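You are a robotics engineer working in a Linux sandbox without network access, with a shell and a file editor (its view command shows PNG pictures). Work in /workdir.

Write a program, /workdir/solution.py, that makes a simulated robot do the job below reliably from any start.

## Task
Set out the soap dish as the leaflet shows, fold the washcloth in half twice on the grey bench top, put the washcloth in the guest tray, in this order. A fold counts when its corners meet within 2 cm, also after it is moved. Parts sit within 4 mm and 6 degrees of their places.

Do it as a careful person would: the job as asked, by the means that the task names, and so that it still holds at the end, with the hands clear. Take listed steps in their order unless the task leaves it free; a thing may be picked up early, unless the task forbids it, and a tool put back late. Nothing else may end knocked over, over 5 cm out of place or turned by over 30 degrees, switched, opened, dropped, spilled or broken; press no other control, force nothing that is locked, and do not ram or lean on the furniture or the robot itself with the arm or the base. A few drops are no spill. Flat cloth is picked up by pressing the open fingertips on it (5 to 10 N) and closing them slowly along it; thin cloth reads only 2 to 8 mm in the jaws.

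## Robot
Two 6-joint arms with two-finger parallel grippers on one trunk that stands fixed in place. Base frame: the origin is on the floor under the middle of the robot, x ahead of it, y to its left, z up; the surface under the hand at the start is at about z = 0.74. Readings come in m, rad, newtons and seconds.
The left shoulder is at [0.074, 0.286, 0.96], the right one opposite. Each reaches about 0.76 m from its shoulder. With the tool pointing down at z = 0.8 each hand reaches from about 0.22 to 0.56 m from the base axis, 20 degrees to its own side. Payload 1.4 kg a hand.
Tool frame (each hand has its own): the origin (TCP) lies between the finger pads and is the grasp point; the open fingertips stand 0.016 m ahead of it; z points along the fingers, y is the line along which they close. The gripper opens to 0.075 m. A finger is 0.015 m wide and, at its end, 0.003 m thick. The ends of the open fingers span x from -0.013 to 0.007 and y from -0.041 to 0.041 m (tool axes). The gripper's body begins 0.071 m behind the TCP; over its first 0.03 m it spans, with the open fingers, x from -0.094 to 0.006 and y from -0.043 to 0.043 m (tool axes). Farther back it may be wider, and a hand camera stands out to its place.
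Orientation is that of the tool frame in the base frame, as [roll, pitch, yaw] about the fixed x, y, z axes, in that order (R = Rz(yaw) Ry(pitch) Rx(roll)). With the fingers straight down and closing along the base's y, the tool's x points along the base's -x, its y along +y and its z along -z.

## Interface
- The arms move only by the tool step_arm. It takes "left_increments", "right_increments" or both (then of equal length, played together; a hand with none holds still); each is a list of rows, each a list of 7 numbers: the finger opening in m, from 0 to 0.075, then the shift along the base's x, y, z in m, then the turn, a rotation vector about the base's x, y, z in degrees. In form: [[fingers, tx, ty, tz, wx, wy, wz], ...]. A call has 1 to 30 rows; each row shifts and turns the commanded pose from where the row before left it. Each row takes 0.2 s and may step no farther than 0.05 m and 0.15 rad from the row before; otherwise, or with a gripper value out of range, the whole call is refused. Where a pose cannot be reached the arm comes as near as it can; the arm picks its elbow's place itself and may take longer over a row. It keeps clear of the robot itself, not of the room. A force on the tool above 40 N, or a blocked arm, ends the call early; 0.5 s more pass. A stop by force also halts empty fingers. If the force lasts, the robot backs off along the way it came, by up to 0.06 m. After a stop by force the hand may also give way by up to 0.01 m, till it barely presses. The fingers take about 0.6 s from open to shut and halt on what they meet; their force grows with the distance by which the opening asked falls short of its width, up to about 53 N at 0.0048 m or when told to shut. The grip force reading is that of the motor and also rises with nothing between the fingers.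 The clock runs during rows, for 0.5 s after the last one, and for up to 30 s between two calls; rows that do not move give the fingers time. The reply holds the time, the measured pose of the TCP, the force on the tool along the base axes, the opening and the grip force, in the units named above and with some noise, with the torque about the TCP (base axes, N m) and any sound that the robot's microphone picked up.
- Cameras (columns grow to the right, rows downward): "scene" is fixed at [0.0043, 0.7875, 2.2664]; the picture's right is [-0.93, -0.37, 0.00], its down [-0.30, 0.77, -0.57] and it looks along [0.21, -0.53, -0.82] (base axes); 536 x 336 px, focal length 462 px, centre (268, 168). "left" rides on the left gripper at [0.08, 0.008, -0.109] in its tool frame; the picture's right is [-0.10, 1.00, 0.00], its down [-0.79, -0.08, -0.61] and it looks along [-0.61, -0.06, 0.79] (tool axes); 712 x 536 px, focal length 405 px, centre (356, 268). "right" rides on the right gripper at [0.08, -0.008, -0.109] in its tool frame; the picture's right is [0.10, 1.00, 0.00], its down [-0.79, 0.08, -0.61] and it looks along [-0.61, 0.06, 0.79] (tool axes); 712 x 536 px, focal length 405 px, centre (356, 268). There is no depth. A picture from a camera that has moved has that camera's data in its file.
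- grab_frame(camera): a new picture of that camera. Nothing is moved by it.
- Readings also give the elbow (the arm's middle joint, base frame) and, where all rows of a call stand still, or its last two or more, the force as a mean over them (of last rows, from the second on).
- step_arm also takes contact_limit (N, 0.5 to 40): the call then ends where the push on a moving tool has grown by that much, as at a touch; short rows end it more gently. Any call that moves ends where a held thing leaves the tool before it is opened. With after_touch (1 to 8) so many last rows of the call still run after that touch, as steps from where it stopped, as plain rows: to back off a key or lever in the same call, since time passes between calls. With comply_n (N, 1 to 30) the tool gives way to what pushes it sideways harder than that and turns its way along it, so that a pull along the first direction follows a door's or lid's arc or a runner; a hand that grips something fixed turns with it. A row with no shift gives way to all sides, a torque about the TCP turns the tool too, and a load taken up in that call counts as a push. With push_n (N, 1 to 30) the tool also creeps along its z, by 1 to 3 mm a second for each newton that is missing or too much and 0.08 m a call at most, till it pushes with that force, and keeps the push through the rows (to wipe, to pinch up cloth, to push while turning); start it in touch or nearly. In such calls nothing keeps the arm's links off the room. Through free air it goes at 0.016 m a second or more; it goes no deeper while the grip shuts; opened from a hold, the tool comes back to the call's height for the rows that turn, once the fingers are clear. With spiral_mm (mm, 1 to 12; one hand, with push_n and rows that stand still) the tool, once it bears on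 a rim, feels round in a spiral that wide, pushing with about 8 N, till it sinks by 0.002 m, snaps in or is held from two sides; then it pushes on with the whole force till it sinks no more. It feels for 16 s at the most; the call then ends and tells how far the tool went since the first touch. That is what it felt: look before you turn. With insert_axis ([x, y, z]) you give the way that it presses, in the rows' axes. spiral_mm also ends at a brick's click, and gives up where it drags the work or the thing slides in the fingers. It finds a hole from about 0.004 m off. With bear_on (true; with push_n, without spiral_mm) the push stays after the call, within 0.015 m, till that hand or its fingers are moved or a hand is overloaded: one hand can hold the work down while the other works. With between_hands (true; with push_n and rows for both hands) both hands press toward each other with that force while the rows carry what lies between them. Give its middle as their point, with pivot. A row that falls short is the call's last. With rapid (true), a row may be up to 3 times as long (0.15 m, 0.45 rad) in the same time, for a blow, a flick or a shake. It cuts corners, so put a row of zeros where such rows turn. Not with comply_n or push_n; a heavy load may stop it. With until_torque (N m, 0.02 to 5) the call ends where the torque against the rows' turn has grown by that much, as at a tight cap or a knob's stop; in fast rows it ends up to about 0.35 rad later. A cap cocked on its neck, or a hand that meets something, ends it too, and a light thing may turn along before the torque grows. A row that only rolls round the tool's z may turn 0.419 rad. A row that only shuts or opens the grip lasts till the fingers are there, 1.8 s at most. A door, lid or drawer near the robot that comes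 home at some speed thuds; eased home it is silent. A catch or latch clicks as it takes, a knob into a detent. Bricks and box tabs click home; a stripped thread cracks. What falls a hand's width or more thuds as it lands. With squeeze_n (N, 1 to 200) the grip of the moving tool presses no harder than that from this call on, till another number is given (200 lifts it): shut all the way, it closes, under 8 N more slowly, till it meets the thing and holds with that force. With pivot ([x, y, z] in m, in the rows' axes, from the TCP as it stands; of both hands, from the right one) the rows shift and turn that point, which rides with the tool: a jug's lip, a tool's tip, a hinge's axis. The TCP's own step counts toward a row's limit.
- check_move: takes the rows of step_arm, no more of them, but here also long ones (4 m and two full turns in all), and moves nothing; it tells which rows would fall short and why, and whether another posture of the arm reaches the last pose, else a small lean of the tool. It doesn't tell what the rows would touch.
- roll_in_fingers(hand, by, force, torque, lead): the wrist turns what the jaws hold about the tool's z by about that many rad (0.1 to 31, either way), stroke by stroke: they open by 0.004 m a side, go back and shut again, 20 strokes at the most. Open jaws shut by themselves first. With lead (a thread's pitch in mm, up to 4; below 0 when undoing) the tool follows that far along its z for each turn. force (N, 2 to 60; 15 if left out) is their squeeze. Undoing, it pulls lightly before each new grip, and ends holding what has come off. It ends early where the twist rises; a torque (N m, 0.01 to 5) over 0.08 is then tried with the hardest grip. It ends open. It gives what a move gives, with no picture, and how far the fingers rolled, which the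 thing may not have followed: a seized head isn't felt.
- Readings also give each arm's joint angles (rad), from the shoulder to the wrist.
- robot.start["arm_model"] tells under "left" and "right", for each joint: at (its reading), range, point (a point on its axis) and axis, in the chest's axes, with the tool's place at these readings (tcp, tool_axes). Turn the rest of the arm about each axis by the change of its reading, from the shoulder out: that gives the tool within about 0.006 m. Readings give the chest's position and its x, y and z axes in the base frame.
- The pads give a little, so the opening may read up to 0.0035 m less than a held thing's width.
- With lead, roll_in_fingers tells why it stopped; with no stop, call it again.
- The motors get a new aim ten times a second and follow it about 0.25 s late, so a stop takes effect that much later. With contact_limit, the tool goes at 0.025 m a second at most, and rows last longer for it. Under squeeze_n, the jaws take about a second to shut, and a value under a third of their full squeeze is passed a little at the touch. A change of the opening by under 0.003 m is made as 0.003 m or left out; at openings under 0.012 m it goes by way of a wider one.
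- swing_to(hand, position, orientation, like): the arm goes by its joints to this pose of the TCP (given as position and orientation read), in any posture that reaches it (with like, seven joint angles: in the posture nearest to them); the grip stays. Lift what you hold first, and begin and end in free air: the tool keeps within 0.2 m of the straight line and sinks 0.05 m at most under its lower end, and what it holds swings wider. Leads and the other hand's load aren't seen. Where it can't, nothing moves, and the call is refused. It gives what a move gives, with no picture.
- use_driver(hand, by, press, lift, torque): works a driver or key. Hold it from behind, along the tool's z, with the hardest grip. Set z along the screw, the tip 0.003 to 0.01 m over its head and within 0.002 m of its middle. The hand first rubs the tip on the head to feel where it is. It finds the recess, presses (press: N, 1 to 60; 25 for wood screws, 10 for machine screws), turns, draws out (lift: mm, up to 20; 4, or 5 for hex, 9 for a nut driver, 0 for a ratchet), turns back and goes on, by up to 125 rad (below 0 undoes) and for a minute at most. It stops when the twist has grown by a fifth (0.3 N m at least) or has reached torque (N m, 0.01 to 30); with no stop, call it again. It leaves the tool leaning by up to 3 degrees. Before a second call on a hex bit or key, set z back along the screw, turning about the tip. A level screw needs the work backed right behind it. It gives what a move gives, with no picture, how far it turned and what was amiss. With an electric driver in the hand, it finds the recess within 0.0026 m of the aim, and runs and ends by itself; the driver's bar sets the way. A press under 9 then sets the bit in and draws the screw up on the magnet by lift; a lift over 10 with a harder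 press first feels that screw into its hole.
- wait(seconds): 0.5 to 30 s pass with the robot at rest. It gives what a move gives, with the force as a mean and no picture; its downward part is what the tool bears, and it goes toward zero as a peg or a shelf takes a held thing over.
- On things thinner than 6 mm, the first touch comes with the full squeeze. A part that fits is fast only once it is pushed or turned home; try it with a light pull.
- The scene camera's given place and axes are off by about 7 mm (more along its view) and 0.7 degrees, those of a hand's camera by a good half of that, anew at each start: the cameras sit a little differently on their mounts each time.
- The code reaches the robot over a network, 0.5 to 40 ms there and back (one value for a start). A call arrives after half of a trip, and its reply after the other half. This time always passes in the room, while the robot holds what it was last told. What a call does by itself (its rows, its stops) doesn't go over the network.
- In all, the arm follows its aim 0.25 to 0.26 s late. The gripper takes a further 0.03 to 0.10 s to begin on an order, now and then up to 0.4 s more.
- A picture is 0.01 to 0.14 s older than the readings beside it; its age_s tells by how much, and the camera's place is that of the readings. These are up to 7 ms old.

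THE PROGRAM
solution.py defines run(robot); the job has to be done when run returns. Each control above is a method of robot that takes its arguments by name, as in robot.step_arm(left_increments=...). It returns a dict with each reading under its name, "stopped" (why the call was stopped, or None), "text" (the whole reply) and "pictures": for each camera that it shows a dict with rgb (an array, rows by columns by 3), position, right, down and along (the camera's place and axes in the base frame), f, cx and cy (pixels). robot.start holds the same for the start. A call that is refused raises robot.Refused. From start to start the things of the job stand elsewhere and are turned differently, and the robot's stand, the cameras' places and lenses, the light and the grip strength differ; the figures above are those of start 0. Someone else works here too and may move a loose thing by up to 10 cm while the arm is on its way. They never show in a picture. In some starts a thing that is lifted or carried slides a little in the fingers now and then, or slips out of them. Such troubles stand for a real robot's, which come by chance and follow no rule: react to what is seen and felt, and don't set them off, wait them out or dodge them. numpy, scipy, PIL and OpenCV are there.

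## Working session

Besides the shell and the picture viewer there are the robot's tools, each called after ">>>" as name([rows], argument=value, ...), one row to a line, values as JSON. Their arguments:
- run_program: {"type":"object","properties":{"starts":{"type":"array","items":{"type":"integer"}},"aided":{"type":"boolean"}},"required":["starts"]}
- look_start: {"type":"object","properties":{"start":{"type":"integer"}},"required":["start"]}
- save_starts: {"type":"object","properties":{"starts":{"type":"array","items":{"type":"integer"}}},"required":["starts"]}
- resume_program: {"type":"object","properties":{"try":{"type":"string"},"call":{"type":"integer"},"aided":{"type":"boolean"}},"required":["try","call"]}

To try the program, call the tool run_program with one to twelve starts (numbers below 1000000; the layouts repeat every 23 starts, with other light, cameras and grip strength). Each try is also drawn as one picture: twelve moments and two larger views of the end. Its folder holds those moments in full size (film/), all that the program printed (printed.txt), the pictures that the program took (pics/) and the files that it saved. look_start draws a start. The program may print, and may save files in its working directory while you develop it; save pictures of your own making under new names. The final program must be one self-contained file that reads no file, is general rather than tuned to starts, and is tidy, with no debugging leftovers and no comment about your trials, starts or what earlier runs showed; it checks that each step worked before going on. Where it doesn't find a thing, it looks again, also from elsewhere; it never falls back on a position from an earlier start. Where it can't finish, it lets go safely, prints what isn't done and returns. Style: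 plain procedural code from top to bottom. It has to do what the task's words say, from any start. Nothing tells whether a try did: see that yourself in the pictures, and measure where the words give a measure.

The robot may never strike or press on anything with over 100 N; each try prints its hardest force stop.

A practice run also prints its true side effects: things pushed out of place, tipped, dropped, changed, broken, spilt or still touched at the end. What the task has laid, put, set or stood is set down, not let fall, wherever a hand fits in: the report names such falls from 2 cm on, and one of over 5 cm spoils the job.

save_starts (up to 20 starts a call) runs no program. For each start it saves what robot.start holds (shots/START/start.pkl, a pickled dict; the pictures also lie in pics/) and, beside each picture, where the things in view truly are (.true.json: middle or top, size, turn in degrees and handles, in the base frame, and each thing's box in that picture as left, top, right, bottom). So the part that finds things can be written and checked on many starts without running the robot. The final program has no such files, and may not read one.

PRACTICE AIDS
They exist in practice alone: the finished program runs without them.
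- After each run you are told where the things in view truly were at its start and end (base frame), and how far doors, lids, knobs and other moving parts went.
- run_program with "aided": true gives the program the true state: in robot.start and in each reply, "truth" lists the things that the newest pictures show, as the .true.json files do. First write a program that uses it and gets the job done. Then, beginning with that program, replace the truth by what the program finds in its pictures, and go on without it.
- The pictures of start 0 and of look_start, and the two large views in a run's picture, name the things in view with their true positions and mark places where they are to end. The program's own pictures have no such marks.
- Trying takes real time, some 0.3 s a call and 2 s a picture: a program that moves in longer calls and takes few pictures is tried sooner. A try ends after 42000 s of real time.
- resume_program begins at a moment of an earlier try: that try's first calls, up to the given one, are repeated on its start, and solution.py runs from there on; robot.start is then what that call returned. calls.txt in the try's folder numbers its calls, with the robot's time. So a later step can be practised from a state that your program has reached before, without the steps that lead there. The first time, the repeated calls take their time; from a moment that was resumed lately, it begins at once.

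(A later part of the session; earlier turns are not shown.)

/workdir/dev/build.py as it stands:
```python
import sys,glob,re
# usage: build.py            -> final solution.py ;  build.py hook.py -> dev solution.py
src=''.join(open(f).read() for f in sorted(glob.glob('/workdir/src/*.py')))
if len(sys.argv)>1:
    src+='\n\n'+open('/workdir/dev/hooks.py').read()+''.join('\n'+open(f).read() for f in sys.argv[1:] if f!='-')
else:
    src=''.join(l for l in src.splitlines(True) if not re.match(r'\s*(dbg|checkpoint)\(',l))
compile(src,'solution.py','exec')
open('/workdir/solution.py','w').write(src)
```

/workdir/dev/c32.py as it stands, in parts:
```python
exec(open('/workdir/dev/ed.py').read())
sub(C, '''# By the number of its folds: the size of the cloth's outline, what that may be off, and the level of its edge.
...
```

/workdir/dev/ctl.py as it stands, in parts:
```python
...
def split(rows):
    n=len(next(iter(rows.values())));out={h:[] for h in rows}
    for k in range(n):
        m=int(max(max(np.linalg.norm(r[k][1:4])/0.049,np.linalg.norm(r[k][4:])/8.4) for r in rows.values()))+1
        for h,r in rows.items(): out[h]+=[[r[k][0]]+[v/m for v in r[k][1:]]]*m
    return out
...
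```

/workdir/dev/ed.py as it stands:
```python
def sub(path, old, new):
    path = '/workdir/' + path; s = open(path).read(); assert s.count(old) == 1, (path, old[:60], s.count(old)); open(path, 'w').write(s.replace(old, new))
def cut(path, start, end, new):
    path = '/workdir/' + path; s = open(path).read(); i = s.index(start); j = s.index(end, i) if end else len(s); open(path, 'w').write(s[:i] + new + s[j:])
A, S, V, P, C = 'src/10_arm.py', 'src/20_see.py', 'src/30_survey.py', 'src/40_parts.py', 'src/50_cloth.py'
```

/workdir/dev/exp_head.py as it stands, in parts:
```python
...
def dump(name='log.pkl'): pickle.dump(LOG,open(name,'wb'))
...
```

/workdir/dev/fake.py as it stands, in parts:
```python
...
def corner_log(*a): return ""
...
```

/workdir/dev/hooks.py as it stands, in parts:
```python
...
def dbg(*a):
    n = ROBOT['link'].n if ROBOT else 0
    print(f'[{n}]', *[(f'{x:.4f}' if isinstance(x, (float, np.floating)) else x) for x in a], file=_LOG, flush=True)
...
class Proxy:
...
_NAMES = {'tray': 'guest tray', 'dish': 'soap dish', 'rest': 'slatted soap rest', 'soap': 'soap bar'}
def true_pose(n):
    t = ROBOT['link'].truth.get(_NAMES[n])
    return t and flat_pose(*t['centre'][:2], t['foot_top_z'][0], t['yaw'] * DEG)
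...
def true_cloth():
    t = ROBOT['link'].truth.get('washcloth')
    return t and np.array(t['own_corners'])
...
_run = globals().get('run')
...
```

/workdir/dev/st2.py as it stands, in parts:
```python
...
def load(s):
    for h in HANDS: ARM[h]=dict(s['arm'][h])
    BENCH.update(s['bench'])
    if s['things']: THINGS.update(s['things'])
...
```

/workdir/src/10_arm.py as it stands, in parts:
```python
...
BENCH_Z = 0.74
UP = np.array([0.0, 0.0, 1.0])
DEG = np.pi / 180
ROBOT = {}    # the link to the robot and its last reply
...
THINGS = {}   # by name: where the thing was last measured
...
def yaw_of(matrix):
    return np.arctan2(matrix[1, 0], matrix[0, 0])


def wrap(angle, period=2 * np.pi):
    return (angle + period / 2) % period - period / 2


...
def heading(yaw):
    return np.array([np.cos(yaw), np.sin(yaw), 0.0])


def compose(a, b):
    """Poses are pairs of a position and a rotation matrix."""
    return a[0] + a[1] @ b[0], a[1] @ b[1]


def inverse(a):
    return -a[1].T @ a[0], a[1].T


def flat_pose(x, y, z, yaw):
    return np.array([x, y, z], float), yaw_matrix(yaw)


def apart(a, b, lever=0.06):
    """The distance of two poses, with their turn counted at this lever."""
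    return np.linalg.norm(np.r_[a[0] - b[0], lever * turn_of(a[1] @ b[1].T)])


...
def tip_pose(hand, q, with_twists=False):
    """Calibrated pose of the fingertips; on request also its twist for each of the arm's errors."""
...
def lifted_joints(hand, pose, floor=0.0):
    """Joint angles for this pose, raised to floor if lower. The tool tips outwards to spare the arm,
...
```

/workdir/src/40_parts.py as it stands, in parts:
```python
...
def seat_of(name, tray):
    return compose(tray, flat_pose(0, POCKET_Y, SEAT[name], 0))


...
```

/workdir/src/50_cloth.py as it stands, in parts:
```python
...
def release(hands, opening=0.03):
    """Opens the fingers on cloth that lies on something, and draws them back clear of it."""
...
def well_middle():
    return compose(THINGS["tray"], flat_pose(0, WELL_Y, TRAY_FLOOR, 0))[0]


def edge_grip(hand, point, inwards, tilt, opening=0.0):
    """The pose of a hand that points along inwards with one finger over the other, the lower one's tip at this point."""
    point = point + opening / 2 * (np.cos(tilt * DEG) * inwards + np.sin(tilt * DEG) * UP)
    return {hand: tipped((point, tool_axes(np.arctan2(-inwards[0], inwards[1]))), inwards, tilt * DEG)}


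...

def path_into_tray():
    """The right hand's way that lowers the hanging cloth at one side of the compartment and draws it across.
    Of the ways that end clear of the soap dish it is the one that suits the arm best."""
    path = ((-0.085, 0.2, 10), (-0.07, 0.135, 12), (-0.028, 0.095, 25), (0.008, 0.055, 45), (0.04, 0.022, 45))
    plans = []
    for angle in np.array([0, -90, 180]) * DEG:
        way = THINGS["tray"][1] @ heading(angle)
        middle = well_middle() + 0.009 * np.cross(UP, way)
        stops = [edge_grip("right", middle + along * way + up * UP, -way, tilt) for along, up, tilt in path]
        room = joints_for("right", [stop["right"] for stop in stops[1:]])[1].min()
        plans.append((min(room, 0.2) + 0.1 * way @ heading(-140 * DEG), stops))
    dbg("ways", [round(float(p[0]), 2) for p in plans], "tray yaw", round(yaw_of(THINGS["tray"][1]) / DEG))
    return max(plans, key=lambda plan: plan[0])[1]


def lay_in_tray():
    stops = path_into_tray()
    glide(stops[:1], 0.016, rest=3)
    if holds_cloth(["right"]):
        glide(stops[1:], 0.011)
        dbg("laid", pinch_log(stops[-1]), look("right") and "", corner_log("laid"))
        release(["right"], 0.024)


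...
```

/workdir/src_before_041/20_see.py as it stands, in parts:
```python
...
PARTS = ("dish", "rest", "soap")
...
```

```bash
cd /workdir; cat > /tmp/e.py <<'EOF'
exec(open('/workdir/dev/ed.py').read())
cut(C, 'def path_into_tray():', 'def lay_in_tray():', '''def path_into_tray():
    """The right hand's way that lowers the hanging cloth at one side of the compartment and draws it across.
    Of the four ways it is the one that the arm follows best; towards the soap dish the hand stays steeper."""
    path = ((-0.085, 0.2, 10), (-0.07, 0.135, 12), (-0.028, 0.095, 25), (0.008, 0.055, 45), (0.04, 0.022, 45))
    plans = []
    for angle, most in ((0, 45), (90, 30), (180, 45), (270, 45)):
        way = THINGS["tray"][1] @ heading(angle * DEG)
        middle = well_middle() + 0.009 * np.cross(UP, way)
        stops = [edge_grip("right", middle + along * way + up * UP, -way, min(tilt, most)) for along, up, tilt in path]
        misses = [apart(tip_pose("right", lifted_joints("right", stop["right"])), stop["right"]) for stop in stops]
        plans.append((max(misses) + 0.03 * (45 - most) * DEG, stops))
    dbg("ways", [round(float(p[0]) / 0.06 / DEG) for p in plans], "tray yaw", round(yaw_of(THINGS["tray"][1]) / DEG))
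    return min(plans, key=lambda plan: plan[0])[1]


''')
sub(C, 'release(["right"], 0.024)', 'release(["right"], 0.03)')
EOF
python3 /tmp/e.py; grep -n "def path_into_tray" -A28 src/50_cloth.py
cat > dev/e16.py <<'EOF'
_WALL = time.time(); CAP = 105 * 60
class TimeUp(Exception): pass
_getattr = Proxy.__getattr__
def _capped(s, name):
    if time.time() - _WALL > CAP: raise TimeUp()
    return _getattr(s, name)
Proxy.__getattr__ = _capped
COUNT = {}; LINE = []
_checkpoint = checkpoint
def checkpoint(name):
    COUNT[name] = COUNT.get(name, 0) + 1
    _checkpoint(f'{name}{COUNT[name] if COUNT[name] > 1 else ""}'); dbg('WALL', round((time.time() - _WALL) / 60), 'sim', ROBOT['reply']['time_s'])
    if name == 'parts': LINE.append(f"{ROBOT['link'].n} " + parts_report())
    if name in ('quarter', 'stowed'): corner_log(name)
    c = true_cloth()
    if c is None: return
    d = lambda i, j: np.linalg.norm((c[i] - c[j])[:2]) * 1000
    if name == 'flat': LINE.append(f"F{min(d(i, i - 1) for i in range(4)):.0f}")
    if name == 'half': LINE.append(f"H{min(max(d(0, 3), d(1, 2)), max(d(0, 1), d(2, 3))):.0f}")
    if name in ('quarter', 'stowed'): LINE.append(f"{name[0].upper()}{max(d(i, j) for i in range(4) for j in range(i)):.0f}")
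def _count(name, mark):
    f = globals()[name]
    def g(*a, **k): LINE.append(mark); return f(*a, **k)
    globals()[name] = g
for _n, _m in (('spread', 's'), ('shake_out', 'k'), ('take_folded', 't'), ('lay_in_tray', 'l'), ('draw_in', 'd')): _count(_n, _m)
def parts_report():
    t = true_pose('tray'); out = ''
    for n in PARTS:
        p = ROBOT['link'].truth.get(_NAMES[n])
        if p and t:
            o = compose(inverse(seat_of(n, t)), true_pose(n)); out += f"{n[0]}{(o[0]*1000).round().astype(int).tolist()}{round(wrap(yaw_of(o[1]), np.pi) / DEG)}/{p['tilt']} ".replace(', ', ',')
    return out
def run(robot):
    try: _run(Proxy(robot))
    except TimeUp: LINE.append('time up')
    except Exception: dbg(traceback.format_exc()); LINE.append('EXC')
    LINE.append(f'wall {(time.time() - _WALL) / 60:.0f}')
    dbg('SUMMARY', *LINE); print(*LINE)
EOF
python3 dev/build.py -; cat > dev/ways.py <<'EOF'
import json
for k in range(23):
    tr = json.load(open(glob.glob(f'/workdir/shots/{k}/pics/*scene.true.json')[0]))
    tr = tr if isinstance(tr, list) else tr.get('things') or tr.get('truth')
    t = [x for x in tr if x['name'] == 'guest tray' and 'centre' in x][0]
    THINGS['tray'] = flat_pose(*t['centre'][:2], BENCH_Z, t['yaw'] * DEG)
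    dbg(k); path_into_tray()
EOF
python3 dev/fake.py 032_start47 "exec(open('/workdir/dev/ways.py').read())"; paste - - < /tmp/fake_start0/dbg.txt
```

```text
651:def path_into_tray():
652-    """The right hand's way that lowers the hanging cloth at one side of the compartment and draws it across.
653-    Of the four ways it is the one that the arm follows best; towards the soap dish the hand stays steeper."""
654-    path = ((-0.085, 0.2, 10), (-0.07, 0.135, 12), (-0.028, 0.095, 25), (0.008, 0.055, 45), (0.04, 0.022, 45))
655-    plans = []
656-    for angle, most in ((0, 45), (90, 30), (180, 45), (270, 45)):
657-        way = THINGS["tray"][1] @ heading(angle * DEG)
658-        middle = well_middle() + 0.009 * np.cross(UP, way)
659-        stops = [edge_grip("right", middle + along * way + up * UP, -way, min(tilt, most)) for along, up, tilt in path]
660-        misses = [apart(tip_pose("right", lifted_joints("right", stop["right"])), stop["right"]) for stop in stops]
661-        plans.append((max(misses) + 0.03 * (45 - most) * DEG, stops))
662-    dbg("ways", [round(float(p[0]) / 0.06 / DEG) for p in plans], "tray yaw", round(yaw_of(THINGS["tray"][1]) / DEG))
663-    return min(plans, key=lambda plan: plan[0])[1]
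664-
665-
666-def lay_in_tray():
667-    stops = path_into_tray()
668-    glide(stops[:1], 0.016, rest=3)
669-    if holds_cloth(["right"]):
670-        glide(stops[1:], 0.011)
671-        dbg("laid", pinch_log(stops[-1]), look("right") and "", corner_log("laid"))
672-        release(["right"], 0.03)
673-
674-
675-def cloth_at_tray():
676-    """The cloth's outline, if it lies in the tray's compartment or half over its wall."""
677-    well, ARM["right"]["grip"] = well_middle(), 0.0
678-    views = [go_look("right", well, 0.28, swing, -15 * DEG, above=16 * DEG) for swing in (-0.4, 0.4)]
679-    found = measure(views[0], "tray", THINGS["tray"], 0.12)
time 0 calls 318 cpu 1.025600902
[318] 0	[318] ways [22, 41, 111, 2] tray yaw -57
[318] 1	[318] ways [75, 26, 29, 50] tray yaw 90
[318] 2	[318] ways [11, 31, 48, 21] tray yaw -116
[318] 3	[318] ways [0, 8, 25, 117] tray yaw -164
[318] 4	[318] ways [72, 21, 20, 49] tray yaw 78
[318] 5	[318] ways [52, 18, 21, 49] tray yaw 78
[318] 6	[318] ways [9, 21, 42, 73] tray yaw -175
[318] 7	[318] ways [69, 8, 0, 28] tray yaw 85
[318] 8	[318] ways [76, 8, 0, 27] tray yaw 91
[318] 9	[318] ways [28, 51, 69, 5] tray yaw -30
[318] 10	[318] ways [72, 24, 23, 53] tray yaw 75
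[318] 11	[318] ways [48, 84, 16, 25] tray yaw -3
[318] 12	[318] ways [32, 73, 0, 5] tray yaw -13
[318] 13	[318] ways [0, 13, 51, 42] tray yaw -129
[318] 14	[318] ways [76, 26, 32, 48] tray yaw 107
[318] 15	[318] ways [69, 28, 37, 48] tray yaw 106
[318] 16	[318] ways [0, 8, 23, 61] tray yaw 176
[318] 17	[318] ways [7, 21, 97, 1] tray yaw -91
[318] 18	[318] ways [37, 33, 52, 39] tray yaw 148
[318] 19	[318] ways [0, 12, 146, 0] tray yaw -77
[318] 20	[318] ways [77, 16, 11, 40] tray yaw 97
[318] 21	[318] ways [36, 73, 1, 8] tray yaw -13
[318] 22	[318] ways [77, 29, 28, 57] tray yaw 94
```

```bash
cd /workdir; python3 - <<'EOF'
import json,glob,numpy as np
for k in range(23):
    tr = json.load(open(glob.glob(f'/workdir/shots/{k}/pics/*scene.true.json')[0]))
    tr = tr if isinstance(tr, list) else tr.get('things') or tr.get('truth')
    if k==0: print([(x['name'],list(x.keys())) for x in tr])
    t = [x for x in tr if x['name'] == 'guest tray' and 'centre' in x][0]
    y=np.radians(t['yaw']); w=np.array(t['centre'][:2])+0.039*np.array([np.sin(y),-np.cos(y)])
    print(k,w.round(2),round(t['yaw']),[(x['name'],np.round(x['centre'],2).tolist(),np.round(x.get('size',0),2).tolist(),round(x['yaw'])) for x in tr if 'centre' in x and x['name'] not in ('guest tray','soap dish','soap bar','slatted soap rest','washcloth')])
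EOF
```

```text
[('guest tray', ['name', 'centre', 'size', 'yaw', 'tilt', 'foot_top_z', 'box']), ('soap dish', ['name', 'centre', 'size', 'yaw', 'tilt', 'foot_top_z', 'box']), ('slatted soap rest', ['name', 'centre', 'size', 'yaw', 'tilt', 'foot_top_z', 'box']), ('soap bar', ['name', 'centre', 'size', 'yaw', 'tilt', 'foot_top_z', 'box']), ('washcloth', ['name', 'centre', 'corners', 'top_z', 'own_corners', 'lies_open', 'box']), ('grey bench top', ['name', 'top', 'size', 'yaw']), ('guest tray', ['name', 'top', 'size', 'yaw']), ('long peg', ['name', 'centre', 'size', 'yaw', 'tilt', 'foot_top_z']), ('long peg', ['name', 'centre', 'size', 'yaw', 'tilt', 'foot_top_z']), ('long peg', ['name', 'centre', 'size', 'yaw', 'tilt', 'foot_top_z']), ('long peg block', ['name', 'centre', 'size', 'yaw', 'tilt', 'foot_top_z', 'box'])]
0 [ 0.45 -0.32] -57 [('long peg', [0.5, -0.52, 0.78], [0.02, 0.02, 0.07], -90), ('long peg', [0.5, -0.56, 0.78], [0.02, 0.02, 0.07], -90), ('long peg', [0.56, -0.54, 0.78], [0.02, 0.02, 0.07], -90), ('long peg block', [0.54, -0.56, 0.75], [0.14, 0.1, 0.02], -90)]
1 [ 0.54 -0.36] 90 [('long peg', [0.56, -0.57, 0.78], [0.02, 0.02, 0.07], -90)]
2 [ 0.49 -0.26] -116 []
3 [ 0.45 -0.28] -164 []
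4 [ 0.54 -0.3 ] 78 [('long peg', [0.5, -0.47, 0.78], [0.02, 0.02, 0.07], -90)]
5 [ 0.52 -0.18] 78 []
6 [ 0.5  -0.23] -175 []
7 [ 0.43 -0.23] 85 []
8 [ 0.44 -0.29] 91 [('guest tray leaflet', [0.69, -0.22, 0.87], [0.42, 0.19, 0.26], -95), ('long peg', [0.46, -0.52, 0.78], [0.02, 0.02, 0.07], -90)]
9 [ 0.45 -0.22] -30 []
10 [ 0.55 -0.33] 75 []
11 [ 0.53 -0.38] -3 []
12 [ 0.46 -0.27] -13 [('long peg', [0.46, -0.47, 0.78], [0.02, 0.02, 0.07], -90), ('long peg', [0.52, -0.49, 0.78], [0.02, 0.02, 0.07], -90), ('long peg block', [0.48, -0.52, 0.75], [0.14, 0.1, 0.02], -90), ('guest tray leaflet', [0.74, 0.01, 0.87], [0.42, 0.19, 0.26], -86)]
13 [ 0.42 -0.33] -129 []
14 [ 0.54 -0.26] 107 []
15 [ 0.55 -0.33] 106 [('long peg', [0.5, -0.57, 0.78], [0.02, 0.02, 0.07], -90)]
16 [ 0.4  -0.17] 176 [('long peg', [0.46, -0.47, 0.78], [0.02, 0.02, 0.07], -90)]
17 [ 0.45 -0.37] -91 [('long peg', [0.56, -0.57, 0.78], [0.02, 0.02, 0.07], -90)]
18 [ 0.56 -0.26] 148 [('long peg', [0.56, -0.52, 0.78], [0.02, 0.02, 0.07], -90)]
19 [ 0.41 -0.28] -77 [('long peg', [0.5, -0.47, 0.78], [0.02, 0.02, 0.07], -90)]
20 [ 0.5  -0.26] 97 []
21 [ 0.48 -0.27] -13 []
22 [ 0.56 -0.19] 94 []
```

```bash
cd /workdir; cat > dev/leaf.py <<'EOF'
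import json,glob,numpy as np,pickle
res={}
for f in sorted(glob.glob('/workdir/runs/*/state_parts.pkl')):
    k=int(f.split('_start')[1].split('/')[0])%23
    try: tr=pickle.load(open(f,'rb'))[6]
    except Exception as e: continue
    res.setdefault(k,{}).update(tr)
for k in range(23):
    for f in glob.glob(f'/workdir/shots/{k}/pics/*.true.json'):
        tr=json.load(open(f)); tr = tr if isinstance(tr, list) else tr.get('things') or tr.get('truth')
        for t in tr:
            if 'centre' in t: res.setdefault(k,{}).setdefault(t['name'],t)
pickle.dump(res,open('/workdir/dev/layouts.pkl','wb'))
for k in range(23):
    r=res[k]; t=r['guest tray']; y=np.radians(t['yaw']); w=np.array(t['centre'][:2])+0.039*np.array([np.sin(y),-np.cos(y)])
    print(k,w.round(2),round(t['yaw']),[(n,np.round(x['centre'][:2],2).tolist(),round(x['yaw'])) for n,x in r.items() if 'centre' in x and n not in ('guest tray','soap dish','soap bar','slatted soap rest','washcloth','long peg')])
EOF
python3 dev/leaf.py; sed -n 1,183p src/30_survey.py | grep -n -i "leaflet\|peg" ; grep -n -i "leaflet\|peg" src/*.py
```

```text
0 [ 0.44 -0.32] -56 [('long peg block', [0.54, -0.56], -90), ('peg deck', [0.35, -0.64], -90), ('guest tray leaflet', [0.81, -0.24], -94)]
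1 [ 0.54 -0.36] 90 [('peg deck', [0.4, -0.7], -90), ('long peg block', [0.58, -0.62], -90), ('guest tray leaflet', [0.81, -0.29], -99)]
2 [ 0.49 -0.26] -116 [('peg deck', [0.4, -0.64], -90), ('long peg block', [0.58, -0.56], -90), ('guest tray leaflet', [0.83, -0.16], -92), ('drain pan', [0.58, -0.83], -90), ('amber bottle', [0.35, -0.86], -90)]
3 [ 0.45 -0.28] -163 [('peg deck', [0.4, -0.64], -90), ('long peg block', [0.58, -0.56], -90), ('guest tray leaflet', [0.83, -0.18], -80), ('drain pan', [0.58, -0.83], -90)]
4 [ 0.54 -0.3 ] 77 [('peg deck', [0.35, -0.6], -90), ('long peg block', [0.54, -0.52], -90), ('guest tray leaflet', [0.8, -0.12], -91), ('drain pan', [0.53, -0.78], -90)]
5 [ 0.52 -0.18] 78 [('long peg block', [0.54, -0.46], -90), ('amber bottle', [0.3, -0.76], -90), ('peg deck', [0.35, -0.55], -90), ('guest tray leaflet', [0.79, -0.04], -90)]
6 [ 0.5  -0.23] -175 [('peg deck', [0.4, -0.6], -90), ('long peg block', [0.58, -0.52], -90), ('guest tray leaflet', [0.83, -0.18], -93), ('drain pan', [0.58, -0.78], -90)]
7 [ 0.43 -0.23] 85 [('peg deck', [0.3, -0.6], -90), ('long peg block', [0.48, -0.52], -90), ('guest tray leaflet', [0.76, -0.1], -92), ('drain pan', [0.48, -0.78], -90), ('drying rack leaflet', [0.73, -0.78], -90), ('mini funnel', [0.34, -0.82], -90)]
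8 [ 0.44 -0.29] 89 [('guest tray leaflet', [0.69, -0.22], -95), ('peg deck', [0.3, -0.64], -90), ('long peg block', [0.48, -0.56], -90), ('mini funnel', [0.34, -0.87], -90), ('amber bottle', [0.25, -0.86], -90)]
9 [ 0.46 -0.22] -30 [('peg deck', [0.4, -0.55], -90), ('long peg block', [0.58, -0.46], -90), ('guest tray leaflet', [0.78, -0.04], -83)]
10 [ 0.55 -0.33] 75 [('peg deck', [0.4, -0.64], -90), ('long peg block', [0.58, -0.56], -90), ('guest tray leaflet', [0.84, -0.13], -98)]
11 [ 0.53 -0.38] -3 [('peg deck', [0.4, -0.7], -90), ('guest tray leaflet', [0.82, -0.19], -94), ('long peg block', [0.58, -0.62], -90)]
12 [ 0.46 -0.27] -13 [('guest tray leaflet', [0.74, 0.01], -86), ('peg deck', [0.3, -0.6], -90), ('long peg block', [0.48, -0.52], -90)]
13 [ 0.42 -0.33] -130 [('peg deck', [0.35, -0.7], -90), ('long peg block', [0.54, -0.62], -90), ('guest tray leaflet', [0.77, -0.18], -87), ('drain pan', [0.53, -0.88], -90)]
14 [ 0.54 -0.26] 107 [('peg deck', [0.4, -0.64], -90), ('long peg block', [0.58, -0.56], -90), ('guest tray leaflet', [0.83, -0.06], -94)]
15 [ 0.55 -0.33] 106 [('peg deck', [0.35, -0.7], -90), ('long peg block', [0.54, -0.62], -90), ('guest tray leaflet', [0.79, -0.18], -91)]
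16 [ 0.4  -0.17] 176 [('peg deck', [0.3, -0.6], -90), ('long peg block', [0.48, -0.52], -90), ('guest tray leaflet', [0.76, -0.07], -89), ('drain pan', [0.48, -0.78], -90), ('mini funnel', [0.34, -0.82], -90), ('drying rack leaflet', [0.73, -0.78], -90), ('amber bottle', [0.25, -0.81], -90)]
17 [ 0.45 -0.37] -91 [('peg deck', [0.4, -0.7], -90), ('long peg block', [0.58, -0.62], -90), ('guest tray leaflet', [0.83, -0.23], -98), ('drain pan', [0.58, -0.88], -90), ('mini funnel', [0.44, -0.92], -90), ('amber bottle', [0.35, -0.91], -90)]
18 [ 0.56 -0.26] 148 [('peg deck', [0.4, -0.64], -90), ('long peg block', [0.58, -0.56], -90), ('guest tray leaflet', [0.83, -0.04], -88), ('drain pan', [0.58, -0.83], -90)]
19 [ 0.4  -0.29] -78 [('long peg block', [0.54, -0.52], -90), ('peg deck', [0.35, -0.6], -90), ('guest tray leaflet', [0.76, -0.1], -92)]
20 [ 0.49 -0.26] 97 [('long peg block', [0.48, -0.56], -90), ('guest tray leaflet', [0.76, -0.12], -89), ('peg deck', [0.3, -0.64], -90)]
21 [ 0.48 -0.27] -13 []
22 [ 0.56 -0.19] 94 [('peg deck', [0.35, -0.55], -90), ('long peg block', [0.54, -0.46], -90), ('guest tray leaflet', [0.79, 0.02], -90), ('drain pan', [0.53, -0.73], -90), ('amber bottle', [0.3, -0.76], -90)]
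```

View /workdir/runs/040_start47/film.png

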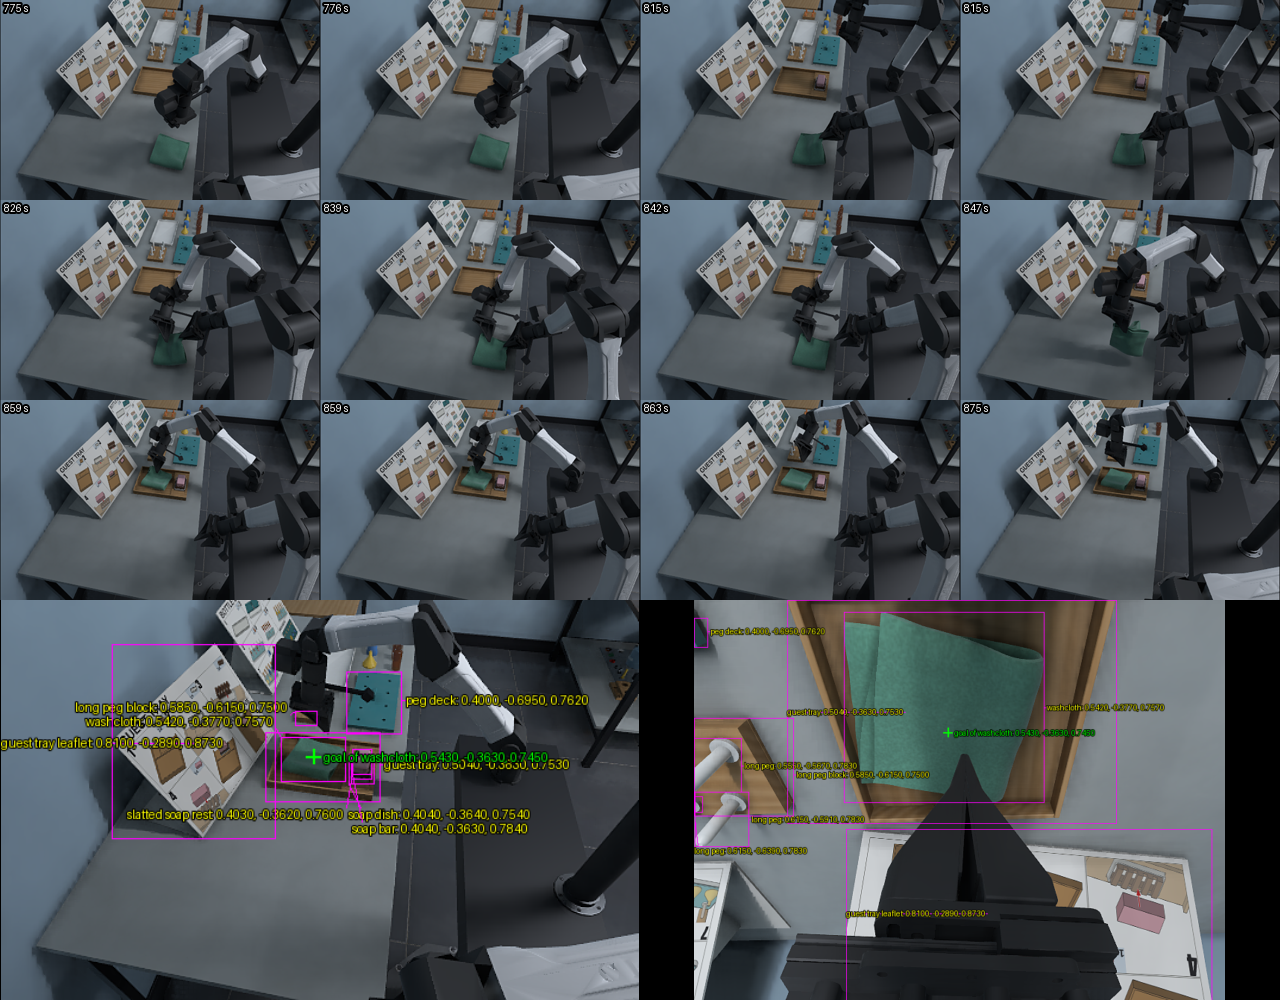

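```bash
cd /workdir; cat > /tmp/e.py <<'EOF'
exec(open('/workdir/dev/ed.py').read())
cut(C, 'def path_into_tray():', 'def lay_in_tray():', '''def path_into_tray():
    """The right hand's way that lowers the hanging cloth at one side of the compartment and draws it across,
    steep enough to clear the soap dish. Of the four such ways it is the one that the arm follows best."""
    path = ((-0.085, 0.2, 10), (-0.07, 0.135, 12), (-0.028, 0.095, 22), (0.008, 0.055, 35), (0.04, 0.022, 35))
    plans = []
    for angle in np.arange(4) * np.pi / 2:
        way = THINGS["tray"][1] @ heading(angle)
        middle = well_middle() + 0.009 * np.cross(UP, way)
        stops = [edge_grip("right", middle + along * way + up * UP, -way, tilt) for along, up, tilt in path]
        misses = [apart(tip_pose("right", lifted_joints("right", stop["right"])), stop["right"]) for stop in stops]
        plans.append((np.mean(misses), stops))
    dbg("ways", [round(float(p[0]) / 0.06 / DEG) for p in plans], "tray yaw", round(yaw_of(THINGS["tray"][1]) / DEG))
    return min(plans, key=lambda plan: plan[0])[1]


''')
EOF
python3 /tmp/e.py; python3 dev/build.py -; python3 dev/fake.py 032_start47 "exec(open('/workdir/dev/ways.py').read())"; paste - - < /tmp/fake_start0/dbg.txt; python3 dev/fake.py 032_start47 "SHUT[0]=0.007; print(see_to_cloth())"; grep -c . /tmp/fake_start0/dbg.txt; grep "STAND\|WRIST\|GLIDE" /tmp/fake_start0/dbg.txt | cut -c1-150; python3 dev/build.py dev/e16.py; tail -12 solution.py
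```

```text
time 0 calls 318 cpu 1.325133506
[318] 0	[318] ways [4, 17, 63, 1] tray yaw -57
[318] 1	[318] ways [68, 5, 18, 19] tray yaw 90
[318] 2	[318] ways [3, 12, 47, 1] tray yaw -116
[318] 3	[318] ways [0, 0, 5, 75] tray yaw -164
[318] 4	[318] ways [63, 3, 10, 20] tray yaw 78
[318] 5	[318] ways [48, 2, 7, 21] tray yaw 78
[318] 6	[318] ways [2, 5, 14, 68] tray yaw -175
[318] 7	[318] ways [61, 0, 0, 6] tray yaw 85
[318] 8	[318] ways [68, 0, 0, 6] tray yaw 91
[318] 9	[318] ways [7, 31, 31, 1] tray yaw -30
[318] 10	[318] ways [63, 4, 14, 22] tray yaw 75
[318] 11	[318] ways [17, 68, 4, 15] tray yaw -3
[318] 12	[318] ways [8, 59, 0, 1] tray yaw -13
[318] 13	[318] ways [0, 3, 43, 4] tray yaw -129
[318] 14	[318] ways [64, 5, 18, 17] tray yaw 107
[318] 15	[318] ways [59, 6, 20, 17] tray yaw 106
[318] 16	[318] ways [0, 0, 5, 55] tray yaw 176
[318] 17	[318] ways [1, 7, 71, 0] tray yaw -91
[318] 18	[318] ways [21, 9, 25, 39] tray yaw 148
[318] 19	[318] ways [0, 3, 81, 0] tray yaw -77
[318] 20	[318] ways [68, 2, 5, 13] tray yaw 97
[318] 21	[318] ways [11, 59, 0, 2] tray yaw -13
[318] 22	[318] ways [67, 7, 20, 26] tray yaw 94
None
time 340.8999999999998 calls 480 cpu 4.693073342
72
[364]   GLIDE left (0.6260 0.1906 1.0300 | 90.0) short 0 tip 33
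[364]   GLIDE right (0.6260 -0.1506 1.0300 | -90.0) short 0 tip 37
[425]   GLIDE left (0.4113 0.0246 0.7580 | 172.4) short 0 tip 26
[428]   GLIDE left (0.3821 -0.0149 0.8180 | 176.8) short 0 tip 7
[467]   GLIDE right (0.4043 0.1011 0.9450 | 180.0) short 0 tip 17
[470]   GLIDE right (0.6321 -0.3727 0.9450 | 90.2) short 0 tip 19
    t = true_pose('tray'); out = ''
    for n in PARTS:
        p = ROBOT['link'].truth.get(_NAMES[n])
        if p and t:
            o = compose(inverse(seat_of(n, t)), true_pose(n)); out += f"{n[0]}{(o[0]*1000).round().astype(int).tolist()}{round(wrap(yaw_of(o[1]), np.pi) / DEG)}/{p['tilt']} ".replace(', ', ',')
    return out
def run(robot):
    try: _run(Proxy(robot))
    except TimeUp: LINE.append('time up')
    except Exception: dbg(traceback.format_exc()); LINE.append('EXC')
    LINE.append(f'wall {(time.time() - _WALL) / 60:.0f}')
    dbg('SUMMARY', *LINE); print(*LINE)
```

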